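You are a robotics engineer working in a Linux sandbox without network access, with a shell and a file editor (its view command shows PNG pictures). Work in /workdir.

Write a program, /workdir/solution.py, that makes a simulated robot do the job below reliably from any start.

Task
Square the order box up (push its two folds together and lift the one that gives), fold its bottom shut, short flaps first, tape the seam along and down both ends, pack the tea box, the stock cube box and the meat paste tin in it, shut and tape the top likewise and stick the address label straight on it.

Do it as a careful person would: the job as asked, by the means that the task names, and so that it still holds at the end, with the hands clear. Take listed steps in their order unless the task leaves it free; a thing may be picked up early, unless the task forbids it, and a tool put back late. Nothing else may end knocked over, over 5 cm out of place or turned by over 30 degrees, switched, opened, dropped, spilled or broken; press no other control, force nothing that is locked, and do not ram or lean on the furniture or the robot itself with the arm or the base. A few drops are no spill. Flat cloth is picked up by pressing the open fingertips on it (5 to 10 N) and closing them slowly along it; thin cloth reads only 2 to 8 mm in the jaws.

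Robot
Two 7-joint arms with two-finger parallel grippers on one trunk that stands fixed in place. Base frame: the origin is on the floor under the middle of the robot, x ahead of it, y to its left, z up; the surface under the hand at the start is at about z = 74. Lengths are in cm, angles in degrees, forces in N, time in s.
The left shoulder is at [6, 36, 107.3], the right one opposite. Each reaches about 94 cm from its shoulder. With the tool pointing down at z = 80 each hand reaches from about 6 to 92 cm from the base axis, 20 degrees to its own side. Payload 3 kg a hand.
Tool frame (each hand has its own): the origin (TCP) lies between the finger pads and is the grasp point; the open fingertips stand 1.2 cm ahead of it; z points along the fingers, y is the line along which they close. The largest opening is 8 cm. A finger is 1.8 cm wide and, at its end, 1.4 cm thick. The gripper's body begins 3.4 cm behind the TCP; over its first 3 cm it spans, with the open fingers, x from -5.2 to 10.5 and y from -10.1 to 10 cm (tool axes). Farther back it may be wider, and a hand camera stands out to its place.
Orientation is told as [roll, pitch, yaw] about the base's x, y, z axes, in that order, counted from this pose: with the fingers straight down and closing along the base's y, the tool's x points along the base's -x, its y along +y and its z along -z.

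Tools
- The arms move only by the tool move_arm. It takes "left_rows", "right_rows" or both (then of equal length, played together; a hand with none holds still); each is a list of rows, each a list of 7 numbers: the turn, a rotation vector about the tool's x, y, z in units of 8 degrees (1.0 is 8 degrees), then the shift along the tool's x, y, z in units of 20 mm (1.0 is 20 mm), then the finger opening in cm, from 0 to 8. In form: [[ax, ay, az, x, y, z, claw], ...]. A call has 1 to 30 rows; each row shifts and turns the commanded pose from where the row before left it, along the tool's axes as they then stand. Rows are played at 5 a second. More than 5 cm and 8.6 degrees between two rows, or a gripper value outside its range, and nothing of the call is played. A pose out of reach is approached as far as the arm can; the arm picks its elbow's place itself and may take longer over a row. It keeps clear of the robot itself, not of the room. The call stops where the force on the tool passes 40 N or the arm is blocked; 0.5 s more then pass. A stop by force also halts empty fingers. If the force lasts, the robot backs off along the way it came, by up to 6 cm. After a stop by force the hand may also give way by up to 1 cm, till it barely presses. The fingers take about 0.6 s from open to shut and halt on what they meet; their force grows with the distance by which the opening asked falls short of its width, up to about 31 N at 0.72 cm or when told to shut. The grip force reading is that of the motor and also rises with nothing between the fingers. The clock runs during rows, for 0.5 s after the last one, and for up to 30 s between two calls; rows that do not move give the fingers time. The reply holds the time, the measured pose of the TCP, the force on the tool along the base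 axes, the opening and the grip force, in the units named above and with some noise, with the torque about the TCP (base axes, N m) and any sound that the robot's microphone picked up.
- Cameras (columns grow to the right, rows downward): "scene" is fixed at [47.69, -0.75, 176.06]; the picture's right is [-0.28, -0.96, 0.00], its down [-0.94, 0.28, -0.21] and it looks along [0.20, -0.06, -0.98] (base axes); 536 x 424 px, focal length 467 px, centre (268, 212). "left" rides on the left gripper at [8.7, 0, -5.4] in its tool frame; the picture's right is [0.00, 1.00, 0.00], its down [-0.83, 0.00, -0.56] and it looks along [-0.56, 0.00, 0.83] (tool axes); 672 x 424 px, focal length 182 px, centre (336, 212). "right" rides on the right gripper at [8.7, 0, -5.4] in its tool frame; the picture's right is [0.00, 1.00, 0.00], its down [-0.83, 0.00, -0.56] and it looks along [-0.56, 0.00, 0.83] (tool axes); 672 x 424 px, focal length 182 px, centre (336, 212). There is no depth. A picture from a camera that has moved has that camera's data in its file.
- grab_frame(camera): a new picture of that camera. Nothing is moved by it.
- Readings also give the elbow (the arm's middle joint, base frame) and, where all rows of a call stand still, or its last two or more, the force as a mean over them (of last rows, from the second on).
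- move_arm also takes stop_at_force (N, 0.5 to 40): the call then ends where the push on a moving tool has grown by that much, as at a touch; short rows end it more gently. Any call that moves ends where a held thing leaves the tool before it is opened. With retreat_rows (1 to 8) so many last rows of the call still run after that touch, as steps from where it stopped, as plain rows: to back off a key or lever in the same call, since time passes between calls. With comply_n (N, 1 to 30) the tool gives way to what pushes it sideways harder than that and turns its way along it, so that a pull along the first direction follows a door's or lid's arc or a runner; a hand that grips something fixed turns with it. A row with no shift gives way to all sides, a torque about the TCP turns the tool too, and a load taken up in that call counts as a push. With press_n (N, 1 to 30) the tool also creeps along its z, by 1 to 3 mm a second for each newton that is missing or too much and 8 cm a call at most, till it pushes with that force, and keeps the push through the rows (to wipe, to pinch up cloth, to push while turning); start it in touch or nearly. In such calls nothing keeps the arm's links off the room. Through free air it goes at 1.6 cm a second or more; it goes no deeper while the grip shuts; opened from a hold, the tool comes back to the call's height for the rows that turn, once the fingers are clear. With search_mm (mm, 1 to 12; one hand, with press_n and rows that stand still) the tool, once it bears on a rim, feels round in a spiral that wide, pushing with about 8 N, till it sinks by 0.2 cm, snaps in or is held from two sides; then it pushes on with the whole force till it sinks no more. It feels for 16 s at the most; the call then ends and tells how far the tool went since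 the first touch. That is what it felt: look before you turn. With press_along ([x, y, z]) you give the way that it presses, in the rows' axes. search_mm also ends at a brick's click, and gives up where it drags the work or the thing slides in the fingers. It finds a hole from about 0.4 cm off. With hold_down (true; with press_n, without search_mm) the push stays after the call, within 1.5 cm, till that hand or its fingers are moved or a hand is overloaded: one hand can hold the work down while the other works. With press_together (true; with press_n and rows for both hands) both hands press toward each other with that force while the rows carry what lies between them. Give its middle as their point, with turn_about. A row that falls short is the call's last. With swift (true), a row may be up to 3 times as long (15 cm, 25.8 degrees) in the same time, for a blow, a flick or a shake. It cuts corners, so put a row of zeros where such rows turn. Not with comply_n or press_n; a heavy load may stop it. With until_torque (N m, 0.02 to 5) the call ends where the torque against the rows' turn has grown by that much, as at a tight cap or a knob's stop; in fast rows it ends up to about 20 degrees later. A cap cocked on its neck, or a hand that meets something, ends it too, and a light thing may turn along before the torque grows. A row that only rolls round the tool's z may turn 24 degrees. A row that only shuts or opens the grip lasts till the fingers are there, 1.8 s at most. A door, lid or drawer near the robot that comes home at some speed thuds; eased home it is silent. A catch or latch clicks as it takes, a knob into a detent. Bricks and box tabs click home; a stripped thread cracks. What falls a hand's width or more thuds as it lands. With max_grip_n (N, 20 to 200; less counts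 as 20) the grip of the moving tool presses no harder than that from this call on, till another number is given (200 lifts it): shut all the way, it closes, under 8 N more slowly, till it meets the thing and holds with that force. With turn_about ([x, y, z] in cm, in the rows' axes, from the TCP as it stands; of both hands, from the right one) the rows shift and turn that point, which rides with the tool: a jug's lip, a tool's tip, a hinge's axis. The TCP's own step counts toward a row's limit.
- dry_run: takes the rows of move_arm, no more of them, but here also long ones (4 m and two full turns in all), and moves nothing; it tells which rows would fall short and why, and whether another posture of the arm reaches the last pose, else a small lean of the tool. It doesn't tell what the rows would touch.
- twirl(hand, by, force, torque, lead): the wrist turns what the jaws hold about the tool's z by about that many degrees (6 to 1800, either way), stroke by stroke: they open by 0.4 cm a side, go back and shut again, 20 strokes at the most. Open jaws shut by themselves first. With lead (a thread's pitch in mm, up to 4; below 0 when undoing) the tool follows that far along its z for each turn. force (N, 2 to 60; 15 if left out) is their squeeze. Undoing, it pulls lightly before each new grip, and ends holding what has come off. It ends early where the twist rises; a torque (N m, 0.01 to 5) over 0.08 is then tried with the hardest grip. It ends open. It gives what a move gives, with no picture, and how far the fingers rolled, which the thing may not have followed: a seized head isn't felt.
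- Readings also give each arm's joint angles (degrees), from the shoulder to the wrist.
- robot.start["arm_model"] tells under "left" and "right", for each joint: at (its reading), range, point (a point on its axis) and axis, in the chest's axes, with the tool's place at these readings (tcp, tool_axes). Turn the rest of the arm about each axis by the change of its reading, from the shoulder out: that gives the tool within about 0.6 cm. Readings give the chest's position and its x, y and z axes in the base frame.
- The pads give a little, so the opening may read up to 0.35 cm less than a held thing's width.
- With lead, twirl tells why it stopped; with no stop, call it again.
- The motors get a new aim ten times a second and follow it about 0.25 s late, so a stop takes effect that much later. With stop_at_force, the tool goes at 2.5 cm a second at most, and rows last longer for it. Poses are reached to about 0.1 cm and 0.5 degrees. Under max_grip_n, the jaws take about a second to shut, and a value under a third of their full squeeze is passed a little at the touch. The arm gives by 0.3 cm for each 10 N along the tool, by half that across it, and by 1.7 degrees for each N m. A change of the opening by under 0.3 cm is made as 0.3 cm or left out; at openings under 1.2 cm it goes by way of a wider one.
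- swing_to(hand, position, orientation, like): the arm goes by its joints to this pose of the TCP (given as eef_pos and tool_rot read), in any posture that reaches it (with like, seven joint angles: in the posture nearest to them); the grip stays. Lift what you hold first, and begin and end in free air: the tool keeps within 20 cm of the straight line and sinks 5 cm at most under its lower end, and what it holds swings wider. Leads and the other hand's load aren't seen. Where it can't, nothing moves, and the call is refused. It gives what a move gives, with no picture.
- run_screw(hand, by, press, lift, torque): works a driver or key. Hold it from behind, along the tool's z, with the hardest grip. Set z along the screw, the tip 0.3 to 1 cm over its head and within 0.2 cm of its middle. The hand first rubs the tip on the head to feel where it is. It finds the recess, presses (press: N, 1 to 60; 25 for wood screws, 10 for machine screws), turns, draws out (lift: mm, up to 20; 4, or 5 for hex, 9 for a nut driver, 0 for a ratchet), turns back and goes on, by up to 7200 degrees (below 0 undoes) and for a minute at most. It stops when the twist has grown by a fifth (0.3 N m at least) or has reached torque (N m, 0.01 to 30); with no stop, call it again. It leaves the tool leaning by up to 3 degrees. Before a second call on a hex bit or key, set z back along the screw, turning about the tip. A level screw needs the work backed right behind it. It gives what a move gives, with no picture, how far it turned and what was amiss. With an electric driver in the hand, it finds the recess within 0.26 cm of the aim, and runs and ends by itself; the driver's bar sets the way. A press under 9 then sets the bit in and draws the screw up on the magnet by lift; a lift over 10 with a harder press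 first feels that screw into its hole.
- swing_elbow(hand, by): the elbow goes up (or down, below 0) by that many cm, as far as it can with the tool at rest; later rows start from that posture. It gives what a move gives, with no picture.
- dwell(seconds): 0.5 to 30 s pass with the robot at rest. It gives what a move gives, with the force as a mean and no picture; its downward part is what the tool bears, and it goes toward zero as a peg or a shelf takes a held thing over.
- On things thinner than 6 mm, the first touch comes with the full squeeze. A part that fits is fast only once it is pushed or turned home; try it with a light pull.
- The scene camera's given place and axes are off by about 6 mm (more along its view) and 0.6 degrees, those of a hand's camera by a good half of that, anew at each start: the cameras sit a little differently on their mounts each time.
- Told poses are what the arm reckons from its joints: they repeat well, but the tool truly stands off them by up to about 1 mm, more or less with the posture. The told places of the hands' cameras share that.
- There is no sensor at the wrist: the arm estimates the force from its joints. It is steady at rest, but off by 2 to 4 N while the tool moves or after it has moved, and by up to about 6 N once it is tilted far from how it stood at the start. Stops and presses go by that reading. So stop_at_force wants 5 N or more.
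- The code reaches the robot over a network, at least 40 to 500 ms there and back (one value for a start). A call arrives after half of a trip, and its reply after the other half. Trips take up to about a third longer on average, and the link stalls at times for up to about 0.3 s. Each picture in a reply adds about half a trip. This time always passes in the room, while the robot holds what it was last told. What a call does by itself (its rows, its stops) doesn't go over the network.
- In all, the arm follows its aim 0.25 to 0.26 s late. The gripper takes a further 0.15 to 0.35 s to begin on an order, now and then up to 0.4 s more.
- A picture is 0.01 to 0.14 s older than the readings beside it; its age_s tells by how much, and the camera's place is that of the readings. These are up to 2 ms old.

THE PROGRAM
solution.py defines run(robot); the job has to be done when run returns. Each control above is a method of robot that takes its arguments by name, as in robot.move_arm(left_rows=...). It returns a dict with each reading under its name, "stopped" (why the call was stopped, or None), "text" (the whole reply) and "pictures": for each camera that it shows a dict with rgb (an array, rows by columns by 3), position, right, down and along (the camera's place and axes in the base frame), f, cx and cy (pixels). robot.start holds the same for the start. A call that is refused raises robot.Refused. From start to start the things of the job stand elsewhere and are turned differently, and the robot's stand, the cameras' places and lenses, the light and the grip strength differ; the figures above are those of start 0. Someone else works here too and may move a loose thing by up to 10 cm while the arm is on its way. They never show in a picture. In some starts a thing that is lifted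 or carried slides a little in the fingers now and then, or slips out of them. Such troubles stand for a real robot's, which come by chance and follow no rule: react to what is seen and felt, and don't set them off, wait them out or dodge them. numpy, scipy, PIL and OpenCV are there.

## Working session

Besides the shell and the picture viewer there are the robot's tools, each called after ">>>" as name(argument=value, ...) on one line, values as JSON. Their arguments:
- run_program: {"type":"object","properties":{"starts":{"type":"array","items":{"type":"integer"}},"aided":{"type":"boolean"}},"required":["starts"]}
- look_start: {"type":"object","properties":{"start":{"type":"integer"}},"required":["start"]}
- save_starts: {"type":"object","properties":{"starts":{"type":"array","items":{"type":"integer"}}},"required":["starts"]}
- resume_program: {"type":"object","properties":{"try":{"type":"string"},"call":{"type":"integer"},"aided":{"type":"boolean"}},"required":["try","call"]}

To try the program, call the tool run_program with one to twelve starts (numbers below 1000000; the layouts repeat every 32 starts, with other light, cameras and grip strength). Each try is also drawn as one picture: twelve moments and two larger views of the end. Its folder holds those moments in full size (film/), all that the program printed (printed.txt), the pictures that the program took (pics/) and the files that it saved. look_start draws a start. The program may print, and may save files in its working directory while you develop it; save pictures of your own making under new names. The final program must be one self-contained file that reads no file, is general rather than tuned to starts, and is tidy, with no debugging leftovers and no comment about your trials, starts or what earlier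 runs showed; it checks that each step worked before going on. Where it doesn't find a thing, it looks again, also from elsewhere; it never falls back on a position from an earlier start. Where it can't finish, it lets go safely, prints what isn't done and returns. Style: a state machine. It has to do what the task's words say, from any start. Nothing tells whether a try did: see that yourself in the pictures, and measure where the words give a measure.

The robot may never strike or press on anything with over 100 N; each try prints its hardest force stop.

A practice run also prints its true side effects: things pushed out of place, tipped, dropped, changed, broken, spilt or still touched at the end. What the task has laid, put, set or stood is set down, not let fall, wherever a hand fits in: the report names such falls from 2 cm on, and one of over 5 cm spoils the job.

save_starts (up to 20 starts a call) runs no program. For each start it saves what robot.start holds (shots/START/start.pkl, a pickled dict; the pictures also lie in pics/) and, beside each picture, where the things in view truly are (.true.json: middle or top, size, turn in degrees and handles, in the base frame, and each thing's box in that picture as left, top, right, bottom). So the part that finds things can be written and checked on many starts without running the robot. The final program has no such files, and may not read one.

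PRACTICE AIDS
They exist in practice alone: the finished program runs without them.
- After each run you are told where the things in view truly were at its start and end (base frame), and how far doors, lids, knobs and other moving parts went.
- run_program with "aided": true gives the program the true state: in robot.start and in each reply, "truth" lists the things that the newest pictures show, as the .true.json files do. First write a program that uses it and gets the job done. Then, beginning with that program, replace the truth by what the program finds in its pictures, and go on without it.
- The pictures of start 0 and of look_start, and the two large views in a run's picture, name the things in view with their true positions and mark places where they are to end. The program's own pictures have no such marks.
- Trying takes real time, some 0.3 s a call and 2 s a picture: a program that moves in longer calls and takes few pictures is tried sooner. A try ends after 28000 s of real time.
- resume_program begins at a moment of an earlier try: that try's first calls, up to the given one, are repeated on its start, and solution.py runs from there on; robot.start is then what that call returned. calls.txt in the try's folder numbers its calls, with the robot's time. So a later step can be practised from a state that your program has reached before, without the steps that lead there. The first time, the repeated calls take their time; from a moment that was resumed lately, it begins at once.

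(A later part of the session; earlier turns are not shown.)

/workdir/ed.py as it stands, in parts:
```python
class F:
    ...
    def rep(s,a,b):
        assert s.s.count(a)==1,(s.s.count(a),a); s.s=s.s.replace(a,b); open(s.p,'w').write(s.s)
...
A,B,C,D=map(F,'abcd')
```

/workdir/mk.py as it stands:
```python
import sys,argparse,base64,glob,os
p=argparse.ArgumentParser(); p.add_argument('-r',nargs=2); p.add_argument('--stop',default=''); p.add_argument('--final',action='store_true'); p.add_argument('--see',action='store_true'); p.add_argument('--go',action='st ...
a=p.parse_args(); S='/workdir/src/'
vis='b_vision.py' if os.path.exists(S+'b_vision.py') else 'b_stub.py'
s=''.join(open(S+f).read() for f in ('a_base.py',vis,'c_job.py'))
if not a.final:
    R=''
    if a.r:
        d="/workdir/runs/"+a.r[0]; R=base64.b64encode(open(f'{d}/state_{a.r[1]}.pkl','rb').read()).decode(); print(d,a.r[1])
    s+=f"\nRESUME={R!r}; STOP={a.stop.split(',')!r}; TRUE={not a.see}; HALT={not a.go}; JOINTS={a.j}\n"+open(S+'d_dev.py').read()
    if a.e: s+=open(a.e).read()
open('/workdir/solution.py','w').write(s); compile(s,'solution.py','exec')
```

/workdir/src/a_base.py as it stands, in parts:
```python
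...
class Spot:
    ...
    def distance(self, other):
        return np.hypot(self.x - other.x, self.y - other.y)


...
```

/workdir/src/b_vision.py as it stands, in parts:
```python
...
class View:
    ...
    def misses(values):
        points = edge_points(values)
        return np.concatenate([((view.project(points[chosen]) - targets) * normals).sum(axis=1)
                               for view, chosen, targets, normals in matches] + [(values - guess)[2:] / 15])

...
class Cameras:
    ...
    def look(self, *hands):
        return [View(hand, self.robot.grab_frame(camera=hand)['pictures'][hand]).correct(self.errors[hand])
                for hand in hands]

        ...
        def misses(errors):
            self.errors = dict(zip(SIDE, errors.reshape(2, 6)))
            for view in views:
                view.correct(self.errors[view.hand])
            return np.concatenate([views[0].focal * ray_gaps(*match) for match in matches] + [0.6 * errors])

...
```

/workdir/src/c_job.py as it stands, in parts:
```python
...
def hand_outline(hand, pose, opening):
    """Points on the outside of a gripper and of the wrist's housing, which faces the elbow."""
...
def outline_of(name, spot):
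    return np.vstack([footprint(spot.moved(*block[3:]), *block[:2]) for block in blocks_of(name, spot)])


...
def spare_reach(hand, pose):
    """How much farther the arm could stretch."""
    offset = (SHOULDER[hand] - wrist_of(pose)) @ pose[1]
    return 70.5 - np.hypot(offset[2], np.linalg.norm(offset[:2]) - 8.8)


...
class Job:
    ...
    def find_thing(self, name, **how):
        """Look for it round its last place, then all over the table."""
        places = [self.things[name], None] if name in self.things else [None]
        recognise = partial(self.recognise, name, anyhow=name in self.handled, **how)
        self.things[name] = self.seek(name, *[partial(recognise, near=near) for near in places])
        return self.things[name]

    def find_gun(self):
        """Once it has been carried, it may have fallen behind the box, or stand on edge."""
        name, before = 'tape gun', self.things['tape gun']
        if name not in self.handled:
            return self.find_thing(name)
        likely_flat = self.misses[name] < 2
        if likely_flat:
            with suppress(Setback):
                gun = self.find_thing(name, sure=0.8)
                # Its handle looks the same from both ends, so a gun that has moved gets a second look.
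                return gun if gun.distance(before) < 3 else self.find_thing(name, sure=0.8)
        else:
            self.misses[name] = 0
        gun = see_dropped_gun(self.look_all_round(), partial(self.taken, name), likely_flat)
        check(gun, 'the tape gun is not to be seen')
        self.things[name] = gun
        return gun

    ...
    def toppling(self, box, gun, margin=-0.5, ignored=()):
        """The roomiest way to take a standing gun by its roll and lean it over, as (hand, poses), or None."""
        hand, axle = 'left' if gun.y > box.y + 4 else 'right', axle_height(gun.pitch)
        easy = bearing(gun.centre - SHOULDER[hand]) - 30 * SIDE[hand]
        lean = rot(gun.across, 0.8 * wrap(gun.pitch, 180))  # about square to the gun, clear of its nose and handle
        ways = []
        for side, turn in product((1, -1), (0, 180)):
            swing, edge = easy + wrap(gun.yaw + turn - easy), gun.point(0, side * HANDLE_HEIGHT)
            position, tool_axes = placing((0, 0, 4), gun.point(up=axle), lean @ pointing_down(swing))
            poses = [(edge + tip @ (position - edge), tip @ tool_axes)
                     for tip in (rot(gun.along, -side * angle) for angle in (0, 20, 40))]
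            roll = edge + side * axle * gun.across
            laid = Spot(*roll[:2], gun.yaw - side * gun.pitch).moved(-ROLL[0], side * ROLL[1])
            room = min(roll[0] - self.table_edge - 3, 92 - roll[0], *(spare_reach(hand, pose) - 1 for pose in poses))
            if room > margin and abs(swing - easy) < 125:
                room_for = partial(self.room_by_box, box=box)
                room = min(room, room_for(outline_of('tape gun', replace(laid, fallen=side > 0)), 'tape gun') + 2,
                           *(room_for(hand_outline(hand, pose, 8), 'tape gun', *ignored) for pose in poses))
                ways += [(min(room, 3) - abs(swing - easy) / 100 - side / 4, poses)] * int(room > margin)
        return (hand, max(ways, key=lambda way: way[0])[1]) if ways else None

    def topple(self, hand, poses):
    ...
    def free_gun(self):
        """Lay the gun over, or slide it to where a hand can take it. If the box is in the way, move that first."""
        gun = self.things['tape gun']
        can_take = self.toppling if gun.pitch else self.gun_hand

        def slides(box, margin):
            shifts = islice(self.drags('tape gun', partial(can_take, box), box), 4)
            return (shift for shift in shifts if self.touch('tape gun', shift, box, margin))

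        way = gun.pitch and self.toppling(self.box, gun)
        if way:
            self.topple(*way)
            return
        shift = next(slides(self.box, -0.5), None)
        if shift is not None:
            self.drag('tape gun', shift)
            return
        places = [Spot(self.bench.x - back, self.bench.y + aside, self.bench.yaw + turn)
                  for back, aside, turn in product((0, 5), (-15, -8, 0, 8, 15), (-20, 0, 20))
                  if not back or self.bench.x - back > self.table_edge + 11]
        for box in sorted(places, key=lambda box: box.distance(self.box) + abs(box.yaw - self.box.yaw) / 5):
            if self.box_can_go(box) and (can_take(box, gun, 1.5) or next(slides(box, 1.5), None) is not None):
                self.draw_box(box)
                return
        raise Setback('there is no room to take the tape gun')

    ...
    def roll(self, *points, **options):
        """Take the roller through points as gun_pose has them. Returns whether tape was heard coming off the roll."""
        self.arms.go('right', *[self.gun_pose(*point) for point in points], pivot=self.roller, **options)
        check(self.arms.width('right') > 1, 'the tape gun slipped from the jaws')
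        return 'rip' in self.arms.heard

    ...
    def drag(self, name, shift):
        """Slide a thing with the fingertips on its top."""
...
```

```bash
cd /workdir; cat > e.py <<'EOF'
from ed import *
C.rep('''        if likely_flat:
            with suppress(Setback):
                gun = self.find_thing(name, sure=0.8)
                # Its handle looks the same from both ends, so a gun that has moved gets a second look.
                return gun if gun.distance(before) < 3 else self.find_thing(name, sure=0.8)
        else:
            self.misses[name] = 0
''','''        if not likely_flat:
            self.misses[name] = 0
        elif not before.pitch:
            with suppress(Setback):
                gun = self.find_thing(name, sure=0.8)
                # Its handle looks the same from both ends, so a gun that has moved gets a second look.
                return gun if gun.distance(before) < 3 else self.find_thing(name, sure=0.8)
''')
C.rep('''        if shift is not None:
            self.drag('tape gun', shift)
''','''        if shift is not None:
            self.misses['tape gun'] += 1
            self.drag('tape gun', shift)
''')
C.rep('''            room = min(roll[0] - self.table_edge - 3, 92 - roll[0], *(spare_reach(hand, pose) - 1 for pose in poses))
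            if room > margin and abs(swing - easy) < 125:
                room_for = partial(self.room_by_box, box=box)
                room = min(room, room_for(outline_of('tape gun', replace(laid, fallen=side > 0)), 'tape gun') + 2,
                           *(room_for(hand_outline(hand, pose, 8), 'tape gun', *ignored) for pose in poses))
                ways += [(min(room, 3) - abs(swing - easy) / 100 - side / 4, poses)] * int(room > margin)
''','''            room = min(roll[0] - self.table_edge - 3, 92 - roll[0], *(spare_reach(hand, pose) - 1 for pose in poses))
            if room <= margin or abs(swing - easy) >= 125:
                continue
            room = min(room, room_for(outline_of('tape gun', replace(laid, fallen=side > 0)), 'tape gun') + 2,
                       *(room_for(hand_outline(hand, pose, 8), 'tape gun', *ignored) for pose in poses))
            if room > margin:
                ways.append((min(room, 3) - abs(swing - easy) / 100 - side / 4, poses))
''')
C.rep('''        ways = []
        for side, turn in product((1, -1), (0, 180)):
''','''        ways, room_for = [], partial(self.room_by_box, box=box)
        for side, turn in product((1, -1), (0, 180)):
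''')
EOF
python e.py; cat ed.py; cat src/d_dev.py | head -120; grep "^==" runs/135_start251/log.txt | head -30; sed -n 1,5p runs/135_start251/calls.txt; wc -l runs/135_start251/calls.txt
```

```text
class F:
    def __init__(s,n): s.p='/workdir/src/'+{'a':'a_base','b':'b_vision','c':'c_job','d':'d_dev'}[n]+'.py'; s.s=open(s.p).read()
    def rep(s,a,b):
        assert s.s.count(a)==1,(s.s.count(a),a); s.s=s.s.replace(a,b); open(s.p,'w').write(s.s)
    def span(s,a,b,new):
        assert s.s.count(a)==1,(s.s.count(a),a); i=s.s.index(a); j=s.s.index(b,i); s.s=s.s[:i]+new+s.s[j:]; open(s.p,'w').write(s.s)
A,B,C,D=map(F,'abcd')

# ================= development harness =================
import pickle, json, base64, traceback, sys
def astuple(s): return (s.x,s.y,s.yaw)+((s.pitch or 1,) if s.fallen else ())
LOG=open('log.txt','w')
def log(*a): print(*a,file=LOG,flush=True)
def r1(v,n=1): return str(np.round(np.asarray(v,float),n).tolist()).replace(', ',',')
class Spy:
    def __init__(s,r,n=0):
        s.r=r; s.start=r.start; s.Refused=r.Refused; s.n=n; s.truth={}; s.npic=0; s.last=None; s.shots=[]; s.note(r.start); s.clock=r.start.get('clock',0); s.tag=''; s.held=s.start['left_wrist_force'][2]>10
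    def note(s,o):
        for x in o.get('truth') or []: s.truth[x['name']]=x
    def __getattr__(s,k):
        f=getattr(s.r,k)
        def g(**kw):
            s.n+=1; o=f(**kw); s.note(o)
            if 'left_eef_pos' in o: s.last={a:b for a,b in o.items() if a.endswith(('eef_pos','tool_rot','width'))}
            s.clock=o.get('clock',s.clock)
            if k=='move_arm':
                t=f"{s.n} t{s.clock:.0f}"
                for h in SIDE:
                    if h+'_rows' in kw: t+=f" {h[0]}{r1(np.array(o[h+'_eef_pos'])-[0,0,74])} F{np.round(o[h+'_wrist_force']).astype(int).tolist()} w{o[h+'_width']:.2f}{' g%.0f'%o[h+'_grasp_force'] if o[h+'_grasp_force']>8 else ''}{r1(o[h+'_tool_rot']) if JOINTS else ''}".replace(', ',',')+(f" q{np.round(o[h+'_joint angles']).astype(int).tolist()}".replace(', ',',') if JOINTS or o['stopped'] and 'changed by' not in o['stopped'] else '')
                if 'left_rows' not in kw and s.held: t+=f" L{np.round(o['left_wrist_force']).astype(int).tolist()}".replace(', ',',')
                if 'left_rows' in kw: s.held=o['left_wrist_force'][2]>10
                ex=[l for l in o['text'].split('\n') if not l.startswith(('left','right','chest','clock','stop'))]
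                st=o['stopped'] or ''
                log(t,'TOUCH' if 'changed by as much' in st else st[:200],' | '.join(ex)[:200])
            elif k=='grab_frame':
                p=o['pictures'][kw['camera']]; s.npic+=1
                s.shots.append(dict(n=s.n,cam=kw['camera'],tag=s.tag,truth=o.get('truth'),known=dict(s.truth),last=s.last,**{a:np.array(p[a]) for a in ('position','right','down','along','f','cx','cy')}))
                pickle.dump(s.shots,open('shots.pkl','wb'))
            elif k in('swing_to','swing_elbow'): log(s.n,'swing',kw['hand'],np.round(o[kw['hand']+'_joint angles']).astype(int).tolist())
            elif k=='dry_run': log(s.n,'dry',o['text'][:150])
            return o
        return g
    def state(s):
        o=''
        for n,t in sorted(s.truth.items()):
            if 'now' in t and abs(t['now'])>1.5 and n not in('order box back wall','order box right wall'): o+=''.join(w[0] for w in n.split()[2:])+f"{t['now']:.0f} "
        t=s.truth.get('order box')
        return o+str(t and (t['centre'],t['yaw'],t['tilt']))
def true_box(T,shape,near):
    t=T['order box']; c=np.array(t['centre'])
    if shape=='flat':
        a=t['yaw']+90; return Spot(*(c-8.5*heading(a+90))[:2],a)
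    if shape=='lying':
        a=t['yaw']+90; return Spot(*(c-8.85*cosd(T['order box left wall']['now'])*heading(a+90))[:2],a)
    l,r,k=[np.array(T[f'order box {n} wall']['centre']) for n in ('left','right','back')]
    a=near.yaw+wrap(bearing(l-r)-near.yaw,180)
    return Spot(*((l+r)/2)[:2],a)
def true_thing(T,name):
    if name=='tape gun':
        t=T['red tape gun']; return Spot(*(np.array(t['handles'][0])+6.1*heading(t['yaw']))[:2],t['yaw'])
    if name=='label':
        t=T['address label']; return Spot(*t['centre'][:2],t['yaw']+90)
    t=T[name]; return Spot(*t['centre'][:2],t['yaw'])
# truth checks
SPY=None; SUP=[]
def _err(v,t,per=360):
    d=v.centre-t.centre; return r1([d@t.along,d@t.across,wrap(v.yaw-t.yaw,per)])
_locate=locate
def locate(*a,**k):
    o=_locate(*a,**k); SUP.append(r1(o[1],2)); return o
def _sup():
    o=''.join(SUP); SUP.clear(); return o
def _tag(views,t):
    for s in SPY.shots[-len(views):]: s['tag']=s['tag'] or t
    pickle.dump(SPY.shots,open('shots.pkl','wb'))
_see_box,_see_thing,_see_label,_see_tape=see_box,see_thing,see_label,see_tape
THINGS=[]
def see_box(views,shapes,yaw,deck):
    if THINGS: log('   things',' '.join(THINGS)); THINGS.clear()
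    o=_see_box(views,shapes,yaw,deck); _tag(views,f'box:{shapes[0]}:{int(deck<15)}'); e=''
    try: e='err'+_err(o[1],true_box(SPY.truth,o[0],o[1]),180)+' '+SPY.state()
    except Exception: pass
    log(f'   BOX p{SPY.npic-len(views)}',shapes[0],'->',o and (o[0]+r1(astuple(o[1]))),_sup(),e); return o
def see_thing(views,name,taken,near=None,sure=0.68,anyhow=False):
    o=_see_thing(views,name,taken,near,sure,anyhow); e=''
    try: e='err'+_err(o,true_thing(SPY.truth,name),1 if 'tin' in name else 180)
    except Exception: pass
    if near and sure==0.68 and sys._getframe(2).f_code.co_name=='see': THINGS.append(f"{name.split()[0]}{_sup()}{e if o else '-'}"+(f' MOVED {o.distance(near):.1f}' if o and o.distance(near)>1.5 else '')); return o
    _tag(views,'thing:'+name)
    t=SPY.truth.get({'tape gun':'red tape gun'}.get(name,name))
    log(f'   THING p{SPY.npic-len(views)}',name,o and r1(astuple(o)),_sup(),e,t and (t['centre'],t['yaw'],t['tilt'])); return o
def see_label(views,near,height):
    o=_see_label(views,near,height); e=''; _tag(views,'label')
    try: e='err'+_err(o,true_thing(SPY.truth,'label'),180)
    except Exception: pass
    t=SPY.truth.get('address label')
    log(f'   LABEL p{SPY.npic-len(views)}',o and r1(astuple(o)),_sup(),e,t and (t['centre'],t['yaw'],t['tilt'])); return o
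def see_tape(views,box,deck):
    o=_see_tape(views,box,deck); _tag(views,'tape'); log(f'   TAPE p{SPY.npic-len(views)}',o); return o or TRUE
_see_dropped_gun=see_dropped_gun
def see_dropped_gun(views,taken,lf):
    o=_see_dropped_gun(views,taken,lf); t=SPY.truth.get('red tape gun'); m=[round(float(np.mean(json.loads(x))),2) for x in SUP]; SUP.clear()
    log(f'   DROPPED p{SPY.npic-len(views)}',o and r1(astuple(o)),m,t and (t['centre'],t['yaw'],t['tilt'],t['handles'])); return o
_see_in_box=see_in_box
def see_in_box(view,name,box):
    o=_see_in_box(view,name,box); _tag([view],'inbox'); t=SPY.truth.get(name); e=''
    if t: d=np.array(t['centre'])-box.centre; e=f"{r1([d@box.along,d@box.across,d[2]])} yaw {wrap(t['yaw']-box.yaw,180):.0f} tilt {t['tilt']}"
    log(f'   INBOX p{SPY.npic-1}',name,o,e); return o
_see_gun_slip=see_gun_slip
def see_gun_slip(views,pose):
    o=_see_gun_slip(views,pose); _tag(views,'slip'); t=SPY.truth.get('red tape gun'); e=''
    if t:
        c,h=[(np.array(q)-pose[0])@pose[1] for q in (t['centre'],t['handles'][0])]; d=unit((h-c)*(1,0,1)); e=f"true {r1(h*(1,0,1)-6.1*d)} {np.degrees(np.arctan2(-d[2],d[0])):.1f}"
    log(f'   SLIP p{SPY.npic-1}',o and (r1(o[0]),round(np.degrees(np.arctan2(o[1][0,2],o[1][0,0])),1)),_sup(),e); return o
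def in_hand(job,hand,name,tag):
    spy=job.arms.robot
    if not spy.truth or not TRUE: return
    job.cameras.look(hand); _tag([0],'held:'+tag); t=spy.truth.get(name); p,R=job.arms.pose(hand)
    if t: log(f'   HELD p{spy.npic-1}',tag,r1((np.array(t['centre'])-p)@R),[r1((np.array(h)-p)@R) for h in t.get('handles',[])],t['yaw'],t['tilt'])
_move=Arms.move
def move(s,path,*a,**k):
    ok=_move(s,path,*a,**k)
    if not ok and not s.reading['stopped']:
        for h in path[-1]:
            miss=np.linalg.norm(s.pose(h)[0]-path[-1][h][0])
            if miss>1:
                t=s.robot.r.dry_run(**{h+'_rows':s.rows(h,[path[-1][h]])})['text']; s.robot.n+=1
== tape call 0 t595
== tape call 52 t700
== inspect_tape call 112 t808
== tidy_gun call 157 t899
== tidy_gun call 205 t992
== tidy_gun call 218 t1021
== tidy_gun call 234 t1052
== tidy_gun call 250 t1080
== tidy_gun call 266 t1109
== tidy_gun call 282 t1137
== tidy_gun call 304 t1173
== tidy_gun call 327 t1209
== tidy_gun call 350 t1243
== tidy_gun call 370 t1278
== tidy_gun call 391 t1309
== take_label call 391 t1309
== lay_label call 405 t1331
== smooth_label call 419 t1358
1 1.9 s move_arm
2 2.0 s grab_frame
3 2.1 s grab_frame
4 4.7 s move_arm
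5 4.8 s grab_frame
795 runs/135_start251/calls.txt
```

```bash
cd /workdir; sed -n '491,496p' runs/135_start251/calls.txt; sed -n 120,174p src/d_dev.py; python mk.py -r 135_start251 157 --go --see -j --stop take_label
```

```text
491 898.2 s move_arm
492 898.2 s grab_frame
493 899.3 s move_arm
494 901.6 s move_arm
495 901.7 s grab_frame
496 901.8 s grab_frame
                t=s.robot.r.dry_run(**{h+'_rows':s.rows(h,[path[-1][h]])})['text']; s.robot.n+=1
                log(f'   SHORT {h} by {miss:.1f} q',np.round(s.reading[h+'_joint angles']).astype(int).tolist(),'elbow',r1(s.reading[h+'_elbow'],0),t[:300].replace('\n',' | '))
    return ok
Arms.move=move
class DevJob(Job):
    def step(s,state):
        spy=s.arms.robot
        d={k:v for k,v in s.__dict__.items() if k not in('arms','cameras')}
        e=dict(errors=s.cameras.errors)
        blob=plain(dict(state=state,job=d,eyes=e,claw=s.arms.claw,aim=s.arms.aim,reading={k:v for k,v in s.arms.reading.items() if k not in('pictures','truth','arm_model')},truth=spy.truth,n=spy.n))
        pickle.dump(blob,open(f'state_{spy.n}.pkl','wb'))
        log(f'== {state} call {spy.n} t{spy.clock:.0f}')
        if state in STOP and s.started: raise SystemExit
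        s.started=True
        try: return super().step(state)
        except Setback as e:
            log('SETBACK',e)
            if HALT: print('SETBACK',state,e); raise SystemExit
            raise
    def hold_edge(s):
        in_hand(s,'right','red tape gun','gun mid'); super().hold_edge()
    def run_tape(s):
        super().run_tape(); in_hand(s,'right','red tape gun','gun done')
    def stow(s,name,entry,goal):
        in_hand(s,STOWAGE[name].hand,name,name); super().stow(name,entry,goal)
    def calibrate(s):
        o=super().calibrate(); pickle.dump(s.cameras.errors,open('errors.pkl','wb')); log('   CAL',s.table_edge,[r1(e,2) for e in s.cameras.errors.values()]); return o
def plain(x):
    if isinstance(x,Spot): return ('Spot',x.x,x.y,x.yaw,x.fallen,x.pitch)
    if isinstance(x,dict): return {k:plain(v) for k,v in x.items()}
    return x
def unplain(x):
    if isinstance(x,tuple) and len(x) in(4,5,6) and isinstance(x[0],str) and x[0]=='Spot': return Spot(*x[1:])
    if isinstance(x,dict): return {k:unplain(v) for k,v in x.items()}
    return x
def run(robot):
    B=unplain(pickle.loads(base64.b64decode(RESUME))) if RESUME else None
    if B: B["job"]["misses"]=Counter(B["job"].get("misses",B["job"].get("bumps",{})))
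    if B: B["job"]["visits"]=Counter(B["job"].get("visits",{})); B['state']={'label':'take_label'}.get(B['state'],B['state'])
    if B: B["job"]["strips"]=Counter(B["job"].get("strips",{}))
    if B and B["job"].get("blank"): B["job"].setdefault("table_edge",B["job"]["blank"].x-19)
    if B: B["job"].setdefault("handled",{'tape gun'} if B["job"]["gun_home"] else set())
    spy=Spy(robot,B['n'] if B else 0)
    if B: spy.start=B['reading']; spy.truth={**B['truth'],**spy.truth}
    job=DevJob(spy)
    globals()['SPY']=spy
    if B:
        job.__dict__.update(B['job']); job.cameras.__dict__.update(B['eyes']); job.arms.claw=B['claw']; job.arms.aim=B['aim']
    job.started=False
    try:
        if 'experiment' in globals(): experiment(job,spy)
        else: job.run(*([B['state']] if B else []))
    except SystemExit: pass
    except Exception: print(traceback.format_exc()[-900:])
    log('END',spy.state())
/workdir/runs/135_start251 157
```

>>> resume_program(try="135_start251", call=493, aided=true)

```text
start 251: the program ran to its end; ended at 1010 s after 70 calls; force stops 6, the hardest at 45 N; side effects: none; picture: runs/136_start251/film.png
truly, at the start (base frame, cm): order box middle [63.4, -2.1, 74.2], turned -72.0 degrees; tea box middle [70.0, 24.3, 76.0], turned -80.0 degrees; order box inside top [59.2, -3.5, 82.8], turned -72.0 degrees; stock cube box middle [81.2, -36.1, 75.4], turned -80.0 degrees; meat paste tin middle [64.6, -36.1, 75.9], turned -168.0 degrees; address label middle [83.2, 17.9, 81.5], turned -56.0 degrees; order box back bottom flap middle [59.7, -21.2, 75.2], turned to 0.0 degrees (shut 90.0, open 0.0); order box back wall middle [68.6, -18.3, 75.2], turned to 178.0 degrees (shut 90.0, open 0.0); order box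 left wall middle [62.3, 1.2, 74.9], turned to 2.0 degrees (shut 90.0, open 0.0); order box left top flap middle [70.9, 4.0, 74.9], turned to 0.0 degrees (shut 90.0, open 0.0); order box left bottom flap middle [53.8, -1.5, 74.9], turned to 0.0 degrees (shut 90.0, open 0.0); order box back top flap middle [77.5, -15.4, 75.2], turned to 0.0 degrees (shut 90.0, open 0.0); order box front top flap middle [72.3, 0.8, 74.2], turned to 0.0 degrees (shut 90.0, open 0.0); order box front bottom flap middle [54.5, -5.0, 74.2], turned to 0.0 degrees (shut 90.0, open 0.0); label feeder middle [85.4, 19.4, 77.7], turned -56.0 degrees; red tape gun middle [77.0, -56.1, 76.9], turned 14.0 degrees
truly, at the end (base frame, cm): order box middle [60.4, -17.4, 79.2], turned 168.0 degrees; tea box middle [63.5, -11.9, 76.6], turned -102.0 degrees; address label middle [83.2, 17.9, 81.5], turned -56.0 degrees; order box front top flap middle [61.1, -14.1, 87.0], turned to 50.9 degrees (shut 90.0, open 0.0); order box back top flap middle [63.0, -3.6, 87.0], turned to 51.1 degrees (shut 90.0, open 0.0); order box right top flap middle [54.4, -7.1, 84.0], turned to 88.4 degrees (shut 90.0, open 0.0); order box right wall middle [50.2, -6.3, 79.2], turned to 88.7 degrees (shut 90.0, open 0.0); order box back wall middle [63.7, -0.3, 79.2], turned to 91.3 degrees (shut 90.0, open 0.0); order box left top flap middle [69.8, -10.6, 83.3], turned to 98.5 degrees (shut 90.0, open 0.0)
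truly, parts that move: order box back bottom flap turns from 90 (shut) to 0 (open) degrees: 0 at the start, 0 to 90 on the way, 90 at the end; order box back wall turns from 90 (shut) to 0 (open) degrees: 178 at the start, 91.3 to 178 on the way, 91.3 at the end; order box left wall turns from 90 (shut) to 0 (open) degrees: 2 at the start, 2 to 88.7 on the way, 88.7 at the end; order box left top flap turns from 90 (shut) to 0 (open) degrees: 0 at the start, 0 to 98.6 on the way, 98.5 at the end; order box left bottom flap turns from 90 (shut) to 0 (open) degrees: 0 at the start, 0 to 89.8 on the way, 89.7 at the end; order box back top flap turns from 90 (shut) to 0 (open) degrees: 0 at the start, 0 to 90.3 on the way, 51.1 at the end; order box front top flap turns from 90 (shut) to 0 (open) degrees: 0 at the start, 0 to 90.1 on the way, 50.9 at the end; order box front bottom flap turns from 90 (shut) to 0 (open) degrees: 0 at the start, 0 to 90 on the way, 90 at the end
tidy_gun: an arm did not reach its place
tidy_gun: the tape gun did not lie where the right hand could take it
```

```bash
cd /workdir; cut -c1-260 runs/136_start251/log.txt | head -70; sed -n '440,446p;490,496p' runs/136_start251/calls.txt; cat e251.py
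```

```text
== tidy_gun call 157 t882
158 t885 l[50.1,20.0,29.0] F[-1,0,1] w8.00[0.0,-39.9,-0.1] q[-17,-24,37,161,-18,1,40] r[70.0,-23.4,18.8] F[0,0,1] w8.00[-40.9,-48.1,-12.9] q[32,31,-10,105,-66,63,99]  
   SHORT right by 22.9 q [32, 31, -10, 105, -66, 63, 99] elbow [26.0,-25.0,130.0] every row is in reach
SETBACK an arm did not reach its place
160 t886 l[50.0,20.0,29.0] F[-2,1,1] w8.00[0.0,-39.9,-0.1] q[-17,-24,37,161,-18,1,40]  
161 t887 r[70.0,-23.4,18.9] F[0,0,1] w8.00[-40.9,-48.1,-12.9] q[32,31,-10,105,-66,63,99]  
162 t888 l[50.1,20.0,29.0] F[0,-1,1] w8.00[0.0,-39.9,-0.1] q[-17,-24,37,161,-18,1,40] r[70.0,-23.4,25.6] F[1,0,0] w8.00[-40.9,-47.9,-12.8] q[32,25,-9,106,-64,66,93]  
== tidy_gun call 162 t888
163 t890 l[50.1,20.0,28.9] F[-1,1,1] w8.00[0.0,-39.8,-0.1] q[-17,-24,37,161,-18,1,40] r[50.0,-27.8,28.9] F[0,0,0] w8.00[0.3,-40.6,-0.3] q[22,-22,-21,158,-78,7,74]  
166 t893 l[61.8,33.8,30.2] F[-2,0,1] w8.00[-0.2,-5.1,25.0] q[-13,1,16,123,-3,52,30] r[62.0,-42.1,30.0] F[-1,0,0] w8.00[-0.3,-4.8,-24.9] q[45,4,-51,122,1,52,18]  
167 t894 l[62.1,34.2,29.9] F[-2,-1,1] w8.00[-0.1,-5.0,25.0] q[-13,2,16,122,-4,51,30] r[62.0,-42.0,30.0] F[-1,0,0] w8.00[0.0,-5.0,-25.3] q[45,3,-51,122,1,51,18]  
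170 t897 l[66.0,22.0,28.0] F[-3,-1,1] w8.00[0.2,5.4,-29.9] q[-7,18,23,102,-9,66,-10] r[65.9,-30.0,28.0] F[-1,0,0] w8.00[0.0,4.9,30.0] q[43,18,-40,106,11,65,-31]  
173 t900 l[68.0,27.9,30.0] F[0,-1,1] w8.00[0.2,-15.2,-84.8] q[-24,15,30,107,9,57,-84] r[68.1,-35.9,30.0] F[-1,-1,-1] w8.00[0.2,-15.0,84.9] q[24,16,-31,105,26,64,-103]  
176 t902 l[60.0,26.1,30.0] F[0,0,1] w8.00[-0.3,-25.1,-44.9] q[-23,-6,31,135,33,34,-62] r[60.0,-34.0,30.0] F[-1,-1,-1] w8.00[-0.1,-25.1,45.2] q[29,-7,-29,136,26,35,-66]  
179 t904 l[57.9,16.0,38.0] F[-2,-1,0] w8.00[0.3,-4.9,10.2] q[-32,-4,52,115,1,63,31] r[58.0,-24.0,38.0] F[-1,-1,-1] w8.00[-0.2,-4.9,-10.3] q[24,-7,-10,120,-4,62,26]  
   DROPPED p0 [77.4,-59.9,28.8] [0.56, 0.56, 0.25, 0.28, 0.09, 0.09, 0.31, 0.3, 0.36, 0.36] ([79.3, -56.8, 76.9], 29.0, 0, [[72.0, -62.9, 76.9]])
182 t938 r[72.4,-62.8,24.8] F[-1,0,-1] w8.00[0.2,0.2,29.0] q[-6,36,-21,81,14,66,-58]  
183 t939 r[72.1,-62.8,25.0] F[0,0,-1] w8.00[0.1,-0.4,28.9] q[-6,35,-21,82,14,65,-58]  
   THING p12 tape gun [77.4,-60.0,28.9] [0.99] err[0.0,-0.1,-0.1] ([79.3, -56.8, 76.9], 29.0, 0)
185 t940 r[75.6,-61.0,14.9] F[-2,0,1] w8.00[-0.3,0.0,28.9] q[-7,47,-18,77,15,58,-56]  
   THING p13 tape gun [77.3,-59.9,29.1] [0.93] err[0.0,-0.0,0.1] ([79.3, -56.8, 76.9], 29.0, 0)
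187 t943 r[77.3,-59.9,8.9] F[-2,0,0] w5.00[-0.3,-0.1,29.0] q[-7,55,-16,72,16,55,-55]  
188 t946 r[77.2,-60.0,2.9] F[-2,-1,0] w5.00[-0.2,-0.1,28.9] q[-8,62,-16,69,18,51,-56]  
189 t948 r[77.3,-60.0,3.0] F[-3,0,2] w2.20 g39[0.1,0.4,28.9] q[-8,62,-16,68,18,52,-56]  
190 t949 r[77.3,-60.0,17.1] F[-1,0,-1] w0.00 g30[0.2,0.2,28.9] q[-7,49,-18,71,15,63,-54] stopped in row 7 (right hand): the held thing left the tool; the commanded pose is now the measured one 
191 t951 r[77.3,-60.0,17.1] F[-2,0,-1] w5.03[0.2,0.2,28.9] q[-7,49,-18,71,15,63,-54]  
192 t952 r[77.2,-60.0,24.1] F[-2,0,0] w5.03[0.1,0.1,28.9] q[-7,44,-18,68,13,70,-54]  
== tidy_gun call 192 t952
193 t955 l[49.1,13.4,39.0] F[-2,0,2] w8.00[-0.2,-19.9,0.0] q[-18,-30,44,138,17,48,16] r[49.2,-30.6,39.0] F[-1,0,0] w8.00[0.0,-20.1,-0.1] q[11,-33,-3,148,-6,45,12]  
   THING p14 tape gun [78.4,-64.7,28.9] [0.97,0.97][0.62,0.8] err[-0.0,-0.3,-0.1] ([80.2, -61.4, 76.9], 29.0, 0)
196 t958 l[49.0,13.4,39.0] F[0,0,1] w8.00[0.3,-20.1,-0.2] q[-18,-31,44,138,17,48,16] r[48.9,-30.6,39.0] F[-1,0,0] w8.00[0.0,-20.1,0.0] q[11,-33,-2,148,-6,45,12]  
   THING p16 tape gun [78.4,-64.7,29.0] [0.99,0.95][0.65,0.76] err[0.0,-0.3,-0.0] ([80.2, -61.4, 76.9], 29.0, 0)
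199 t962 l[41.9,58.1,40.0] F[-1,-1,2] w8.00[0.0,-0.2,0.2] q[-33,-25,1,134,1,71,-32]  
200 t965 r[78.9,-58.0,26.6] F[-1,0,0] w0.99[9.5,-0.2,-105.8] q[-10,38,-10,77,7,57,85]  
201 swing right [-10, 37, -10, 77, 7, 57, 85]
202 t968 r[81.8,-58.9,11.8] F[-1,1,0] w0.99[10.3,0.0,-106.3] q[-11,54,-9,70,10,46,85]  
203 t972 r[81.9,-58.9,7.1] F[-1,0,0] w1.00[10.3,0.0,-106.3] q[-11,59,-8,68,10,43,85] TOUCH 
204 t974 r[80.2,-57.1,6.9] F[2,-4,11] w1.07[11.3,-0.2,-106.3] q[-9,55,-8,78,10,37,85]  
205 t975 r[80.1,-57.1,22.7] F[-1,0,0] w0.99[10.2,0.2,-106.3] q[-8,41,-11,77,9,53,86]  
SETBACK the tape gun did not lie where the right hand could take it
206 t977 l[41.8,58.1,39.9] F[-1,-1,1] w8.00[0.1,-0.2,0.2] q[-33,-25,1,134,1,70,-32]  
207 t978 r[80.2,-57.1,22.7] F[-1,0,0] w2.49[10.3,0.2,-106.3] q[-8,41,-11,77,9,53,86]  
208 t979 l[41.8,58.1,39.9] F[-1,-1,2] w8.00[0.1,-0.2,0.2] q[-33,-25,1,134,1,70,-32] r[80.2,-57.1,25.7] F[-1,-1,0] w2.49[10.3,0.2,-106.3] q[-8,40,-11,75,9,56,86]  
== tidy_gun call 208 t979
209 t982 l[49.1,13.4,39.0] F[-2,0,2] w8.00[0.1,-19.7,0.1] q[-18,-30,44,138,16,48,16] r[49.1,-30.5,39.0] F[-1,0,-1] w7.95[-0.2,-20.1,-0.1] q[10,-33,-2,148,-6,45,12]  
   THING p18 tape gun [77.7,-64.0,28.8] [0.97,0.98][0.43,0.74] err[-0.1,-0.2,-0.2] ([79.7, -60.7, 76.9], 29.0, 0)
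212 t987 r[72.4,-66.9,24.7] F[0,0,0] w7.95[0.2,0.3,29.1] q[-12,40,-18,75,12,68,-60]  
   THING p20 tape gun [77.7,-63.9,28.9] [0.99] err[0.0,-0.1,-0.1] ([79.7, -60.7, 76.9], 29.0, 0)
214 t988 r[75.9,-65.0,15.0] F[-1,0,0] w7.95[0.0,-0.2,28.5] q[-12,51,-16,70,14,61,-57]  
   THING p21 tape gun [77.8,-63.8,29.3] [0.92] err[0.1,-0.0,0.3] ([79.7, -60.7, 76.9], 29.0, 0)
216 t991 r[77.7,-63.7,8.7] F[-2,1,-1] w4.95[0.0,-0.1,29.6] q[-12,59,-14,64,14,58,-57]  
217 t994 r[77.8,-63.7,2.8] F[-1,0,0] w4.95[0.0,-0.1,29.6] q[-14,66,-13,61,14,55,-56]  
218 t996 r[77.8,-63.7,2.8] F[-2,0,-1] w2.20 g39[0.0,-0.1,29.6] q[-13,66,-13,61,14,55,-56]  
219 t998 r[74.4,-58.5,20.7] F[-1,0,-4] w2.20 g39[0.1,0.4,14.4] q[-4,39,-19,82,14,62,-40]  
220 t999 r[74.4,-58.5,20.7] F[-1,0,-4] w2.20 g39[0.1,0.4,14.4] q[-4,39,-19,82,14,62,-40]  
221 t1002 r[74.5,-58.7,4.5] F[-2,0,-4] w2.20 g38[0.1,-0.3,13.9] q[-5,54,-17,82,19,47,-42]  
222 t1004 r[74.5,-58.6,2.8] F[-2,1,-4] w2.20 g40[0.1,-0.2,13.9] q[-5,56,-17,81,20,46,-42]  
223 t1005 r[74.5,-58.6,2.8] F[-2,0,0] w5.00[0.1,-0.3,13.9] q[-5,56,-17,81,20,46,-42]  
224 t1007 r[74.5,-58.5,24.0] F[-1,0,-1] w5.00[0.1,-0.2,13.9] q[-3,37,-20,80,13,65,-39]  
== tidy_gun call 224 t1007
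225 t1009 l[49.0,13.4,39.0] F[-1,-1,0] w8.00[0.2,-20.1,0.0] q[-17,-31,43,138,16,48,16] r[49.0,-30.5,38.9] F[-2,0,-1] w8.00[-0.2,-20.3,-0.4] q[14,-33,-5,148,-9,45,14]  
   THING p22 tape gun [74.6,-58.8,13.3] [0.97,0.98][0.39,0.76] err[0.0,-0.2,-0.7] ([77.2, -56.2, 76.9], 14.0, 0)
== take_label call 227 t1009
END bbf90 btf51 fbf90 ftf51 lbf90 ltf98 lw89 rtf88 ([60.4, -17.4, 79.2], 168.0, 90)
440 781.0 s move_arm
441 782.0 s move_arm
442 783.7 s move_arm
443 788.1 s move_arm
444 789.4 s move_arm
445 790.2 s move_arm
446 791.8 s move_arm
490 879.1 s grab_frame
491 881.3 s move_arm
492 881.4 s grab_frame
493 882.4 s move_arm
494 884.8 s move_arm
495 884.9 s dry_run
496 885.9 s move_arm

def experiment(job,spy):
    job.cameras.errors={h:np.array(v) for h,v in {'left': [0.23313236309368657, -0.11186471872899421, 0.3478922961080726, -0.04494675315303756, -0.132822188511636, -0.34964814951138656], 'right': [0.0778149147786971, -0.22059096019820698, 0.10969106327604827, 0.4120331664365768, 0.1180260413983666, -0.0258105729499537]}.items()}
    job.table_edge=49.75; job.blank=Spot(66,-10,18); job.bench=Spot(62,-8.5,-12); job.box=Spot(62,-8.5,-12)
    job.gun_home=Spot(74.4,-58.6,14); job.things={'tape gun':job.gun_home,'label feeder':Spot(85.4,19.4,34)}
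    job.handled={'tape gun',*GOODS}; job.packed=set(GOODS); job.upright=True; job.done=set(STEPS[:5]); job.strips['bottom']=1
    job.run('tape')
```

View /workdir/runs/136_start251/film.png

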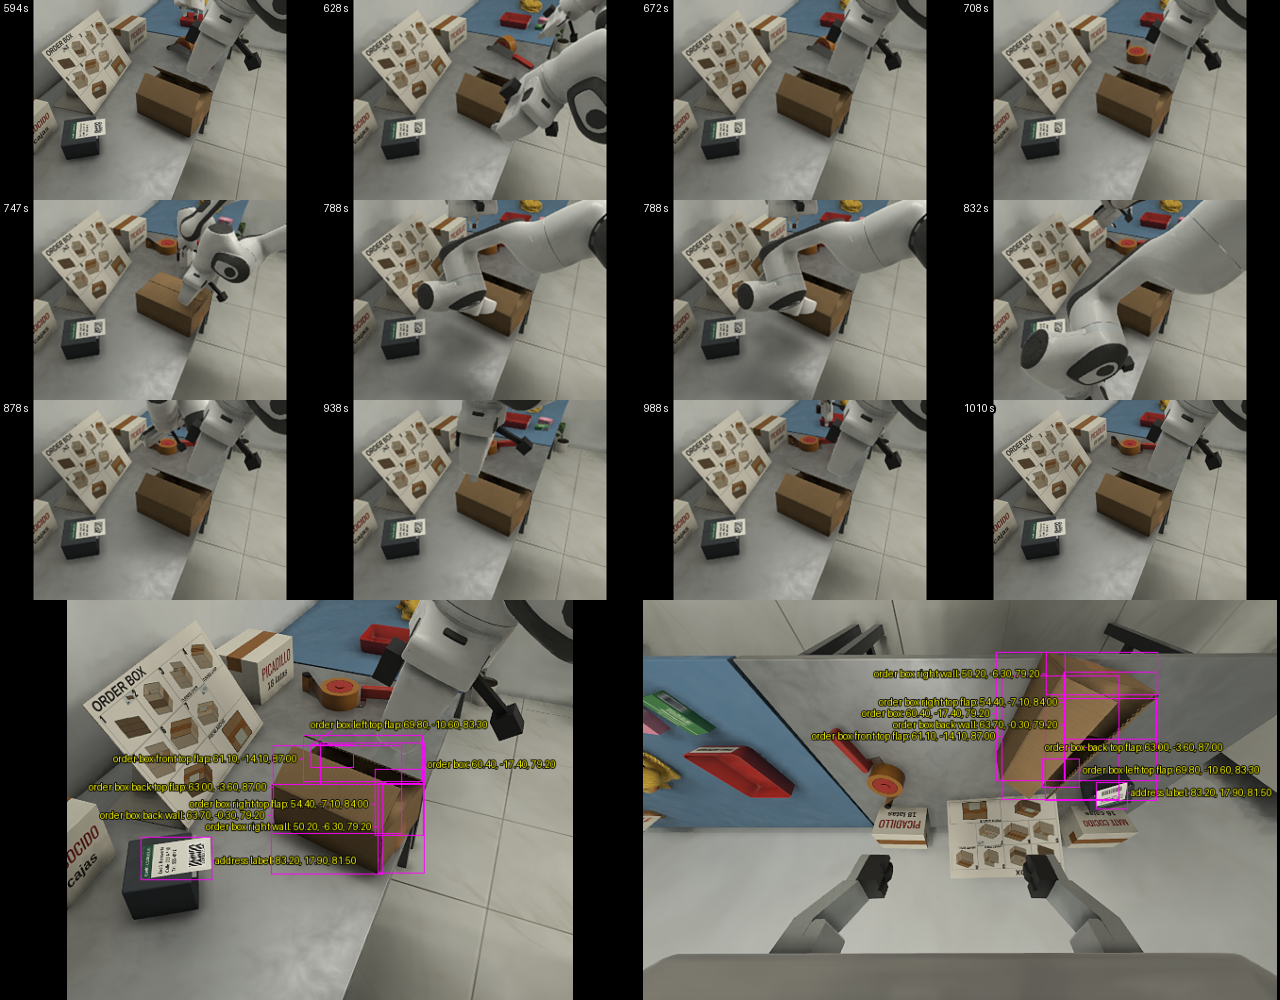

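```bash
cd /workdir; python mk.py -r 129_start238 453 --go --see -j --stop take_label
```

```text
/workdir/runs/129_start238 453
```

>>> resume_program(try="129_start238", call=453, aided=true)

```text
start 238: the program ran to its end; ended at 1376 s after 90 calls; force stops 1, the hardest at 40 N; side effects: none; picture: runs/137_start238/film.png
truly, at the start (base frame, cm): tea box middle [66.2, 33.4, 76.0], turned -123.0 degrees; order box inside top [61.7, 13.2, 82.8], turned -92.0 degrees; stock cube box middle [80.0, -21.9, 75.4], turned 24.0 degrees; meat paste tin middle [68.7, -22.9, 75.9], turned -109.0 degrees; address label middle [78.6, 35.0, 81.5], turned -98.0 degrees; order box back bottom flap middle [56.3, -3.7, 75.2], turned to 0.0 degrees (shut 90.0, open 0.0); order box right bottom flap middle [56.6, -7.2, 74.5], turned to -0.0 degrees (shut 90.0, open 0.0); order box left bottom flap middle [57.3, 16.8, 74.9], turned to 0.0 degrees (shut 90.0, open 0.0); order box back wall middle [65.7, -3.9, 75.2], turned to 178.0 degrees (shut 90.0, open 0.0); order box right wall middle [65.6, -7.5, 74.5], turned to 2.0 degrees (shut 90.0, open 0.0); order box left wall middle [66.3, 16.6, 74.9], turned to 2.0 degrees (shut 90.0, open 0.0); order box front bottom flap middle [56.8, 13.3, 74.2], turned to 0.0 degrees (shut 90.0, open 0.0); label feeder middle [81.1, 34.7, 77.7], turned -98.0 degrees; order box right top flap middle [74.6, -7.7, 74.5], turned to -0.0 degrees (shut 90.0, open 0.0); order box back top flap middle [75.1, -4.2, 75.2], turned to 0.0 degrees (shut 90.0, open 0.0); order box left top flap middle [75.3, 16.3, 74.9], turned to 0.0 degrees (shut 90.0, open 0.0)
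truly, at the end (base frame, cm): order box middle [60.1, -16.7, 79.2], turned 168.0 degrees; address label middle [78.6, 35.0, 81.5], turned -98.0 degrees; order box right top flap middle [54.1, -6.4, 83.9], turned to 90.0 degrees (shut 90.0, open 0.0); order box front top flap middle [61.0, -12.5, 84.3], turned to 90.1 degrees (shut 90.0, open 0.0); order box back top flap middle [62.6, -3.9, 84.3], turned to 90.2 degrees (shut 90.0, open 0.0); order box right wall middle [49.9, -5.6, 79.2], turned to 88.8 degrees (shut 90.0, open 0.0); order box back wall middle [63.5, 0.3, 79.2], turned to 91.2 degrees (shut 90.0, open 0.0); order box left top flap middle [69.6, -10.0, 83.0], turned to 101.6 degrees (shut 90.0, open 0.0)
truly, parts that move: order box back bottom flap turns from 90 (shut) to 0 (open) degrees: 0 at the start, 0 to 90.5 on the way, 90 at the end; order box right bottom flap turns from 90 (shut) to 0 (open) degrees: -0 at the start, -0 to 159.6 on the way, 89.7 at the end; order box left bottom flap turns from 90 (shut) to 0 (open) degrees: 0 at the start, 0 to 165 on the way, 89.7 at the end; order box back wall turns from 90 (shut) to 0 (open) degrees: 178 at the start, 48.7 to 178 on the way, 91.2 at the end; order box right wall turns from 90 (shut) to 0 (open) degrees: 2 at the start, 2 to 131.3 on the way, 88.8 at the end; order box left wall turns from 90 (shut) to 0 (open) degrees: 2 at the start, 2 to 131.3 on the way, 88.8 at the end; order box front bottom flap turns from 90 (shut) to 0 (open) degrees: 0 at the start, 0 to 90.5 on the way, 90 at the end; order box right top flap turns from 90 (shut) to 0 (open) degrees: -0 at the start, -0 to 137.4 on the way, 90 at the end
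tidy_gun: the tape gun did not lie where the right hand could take it
```

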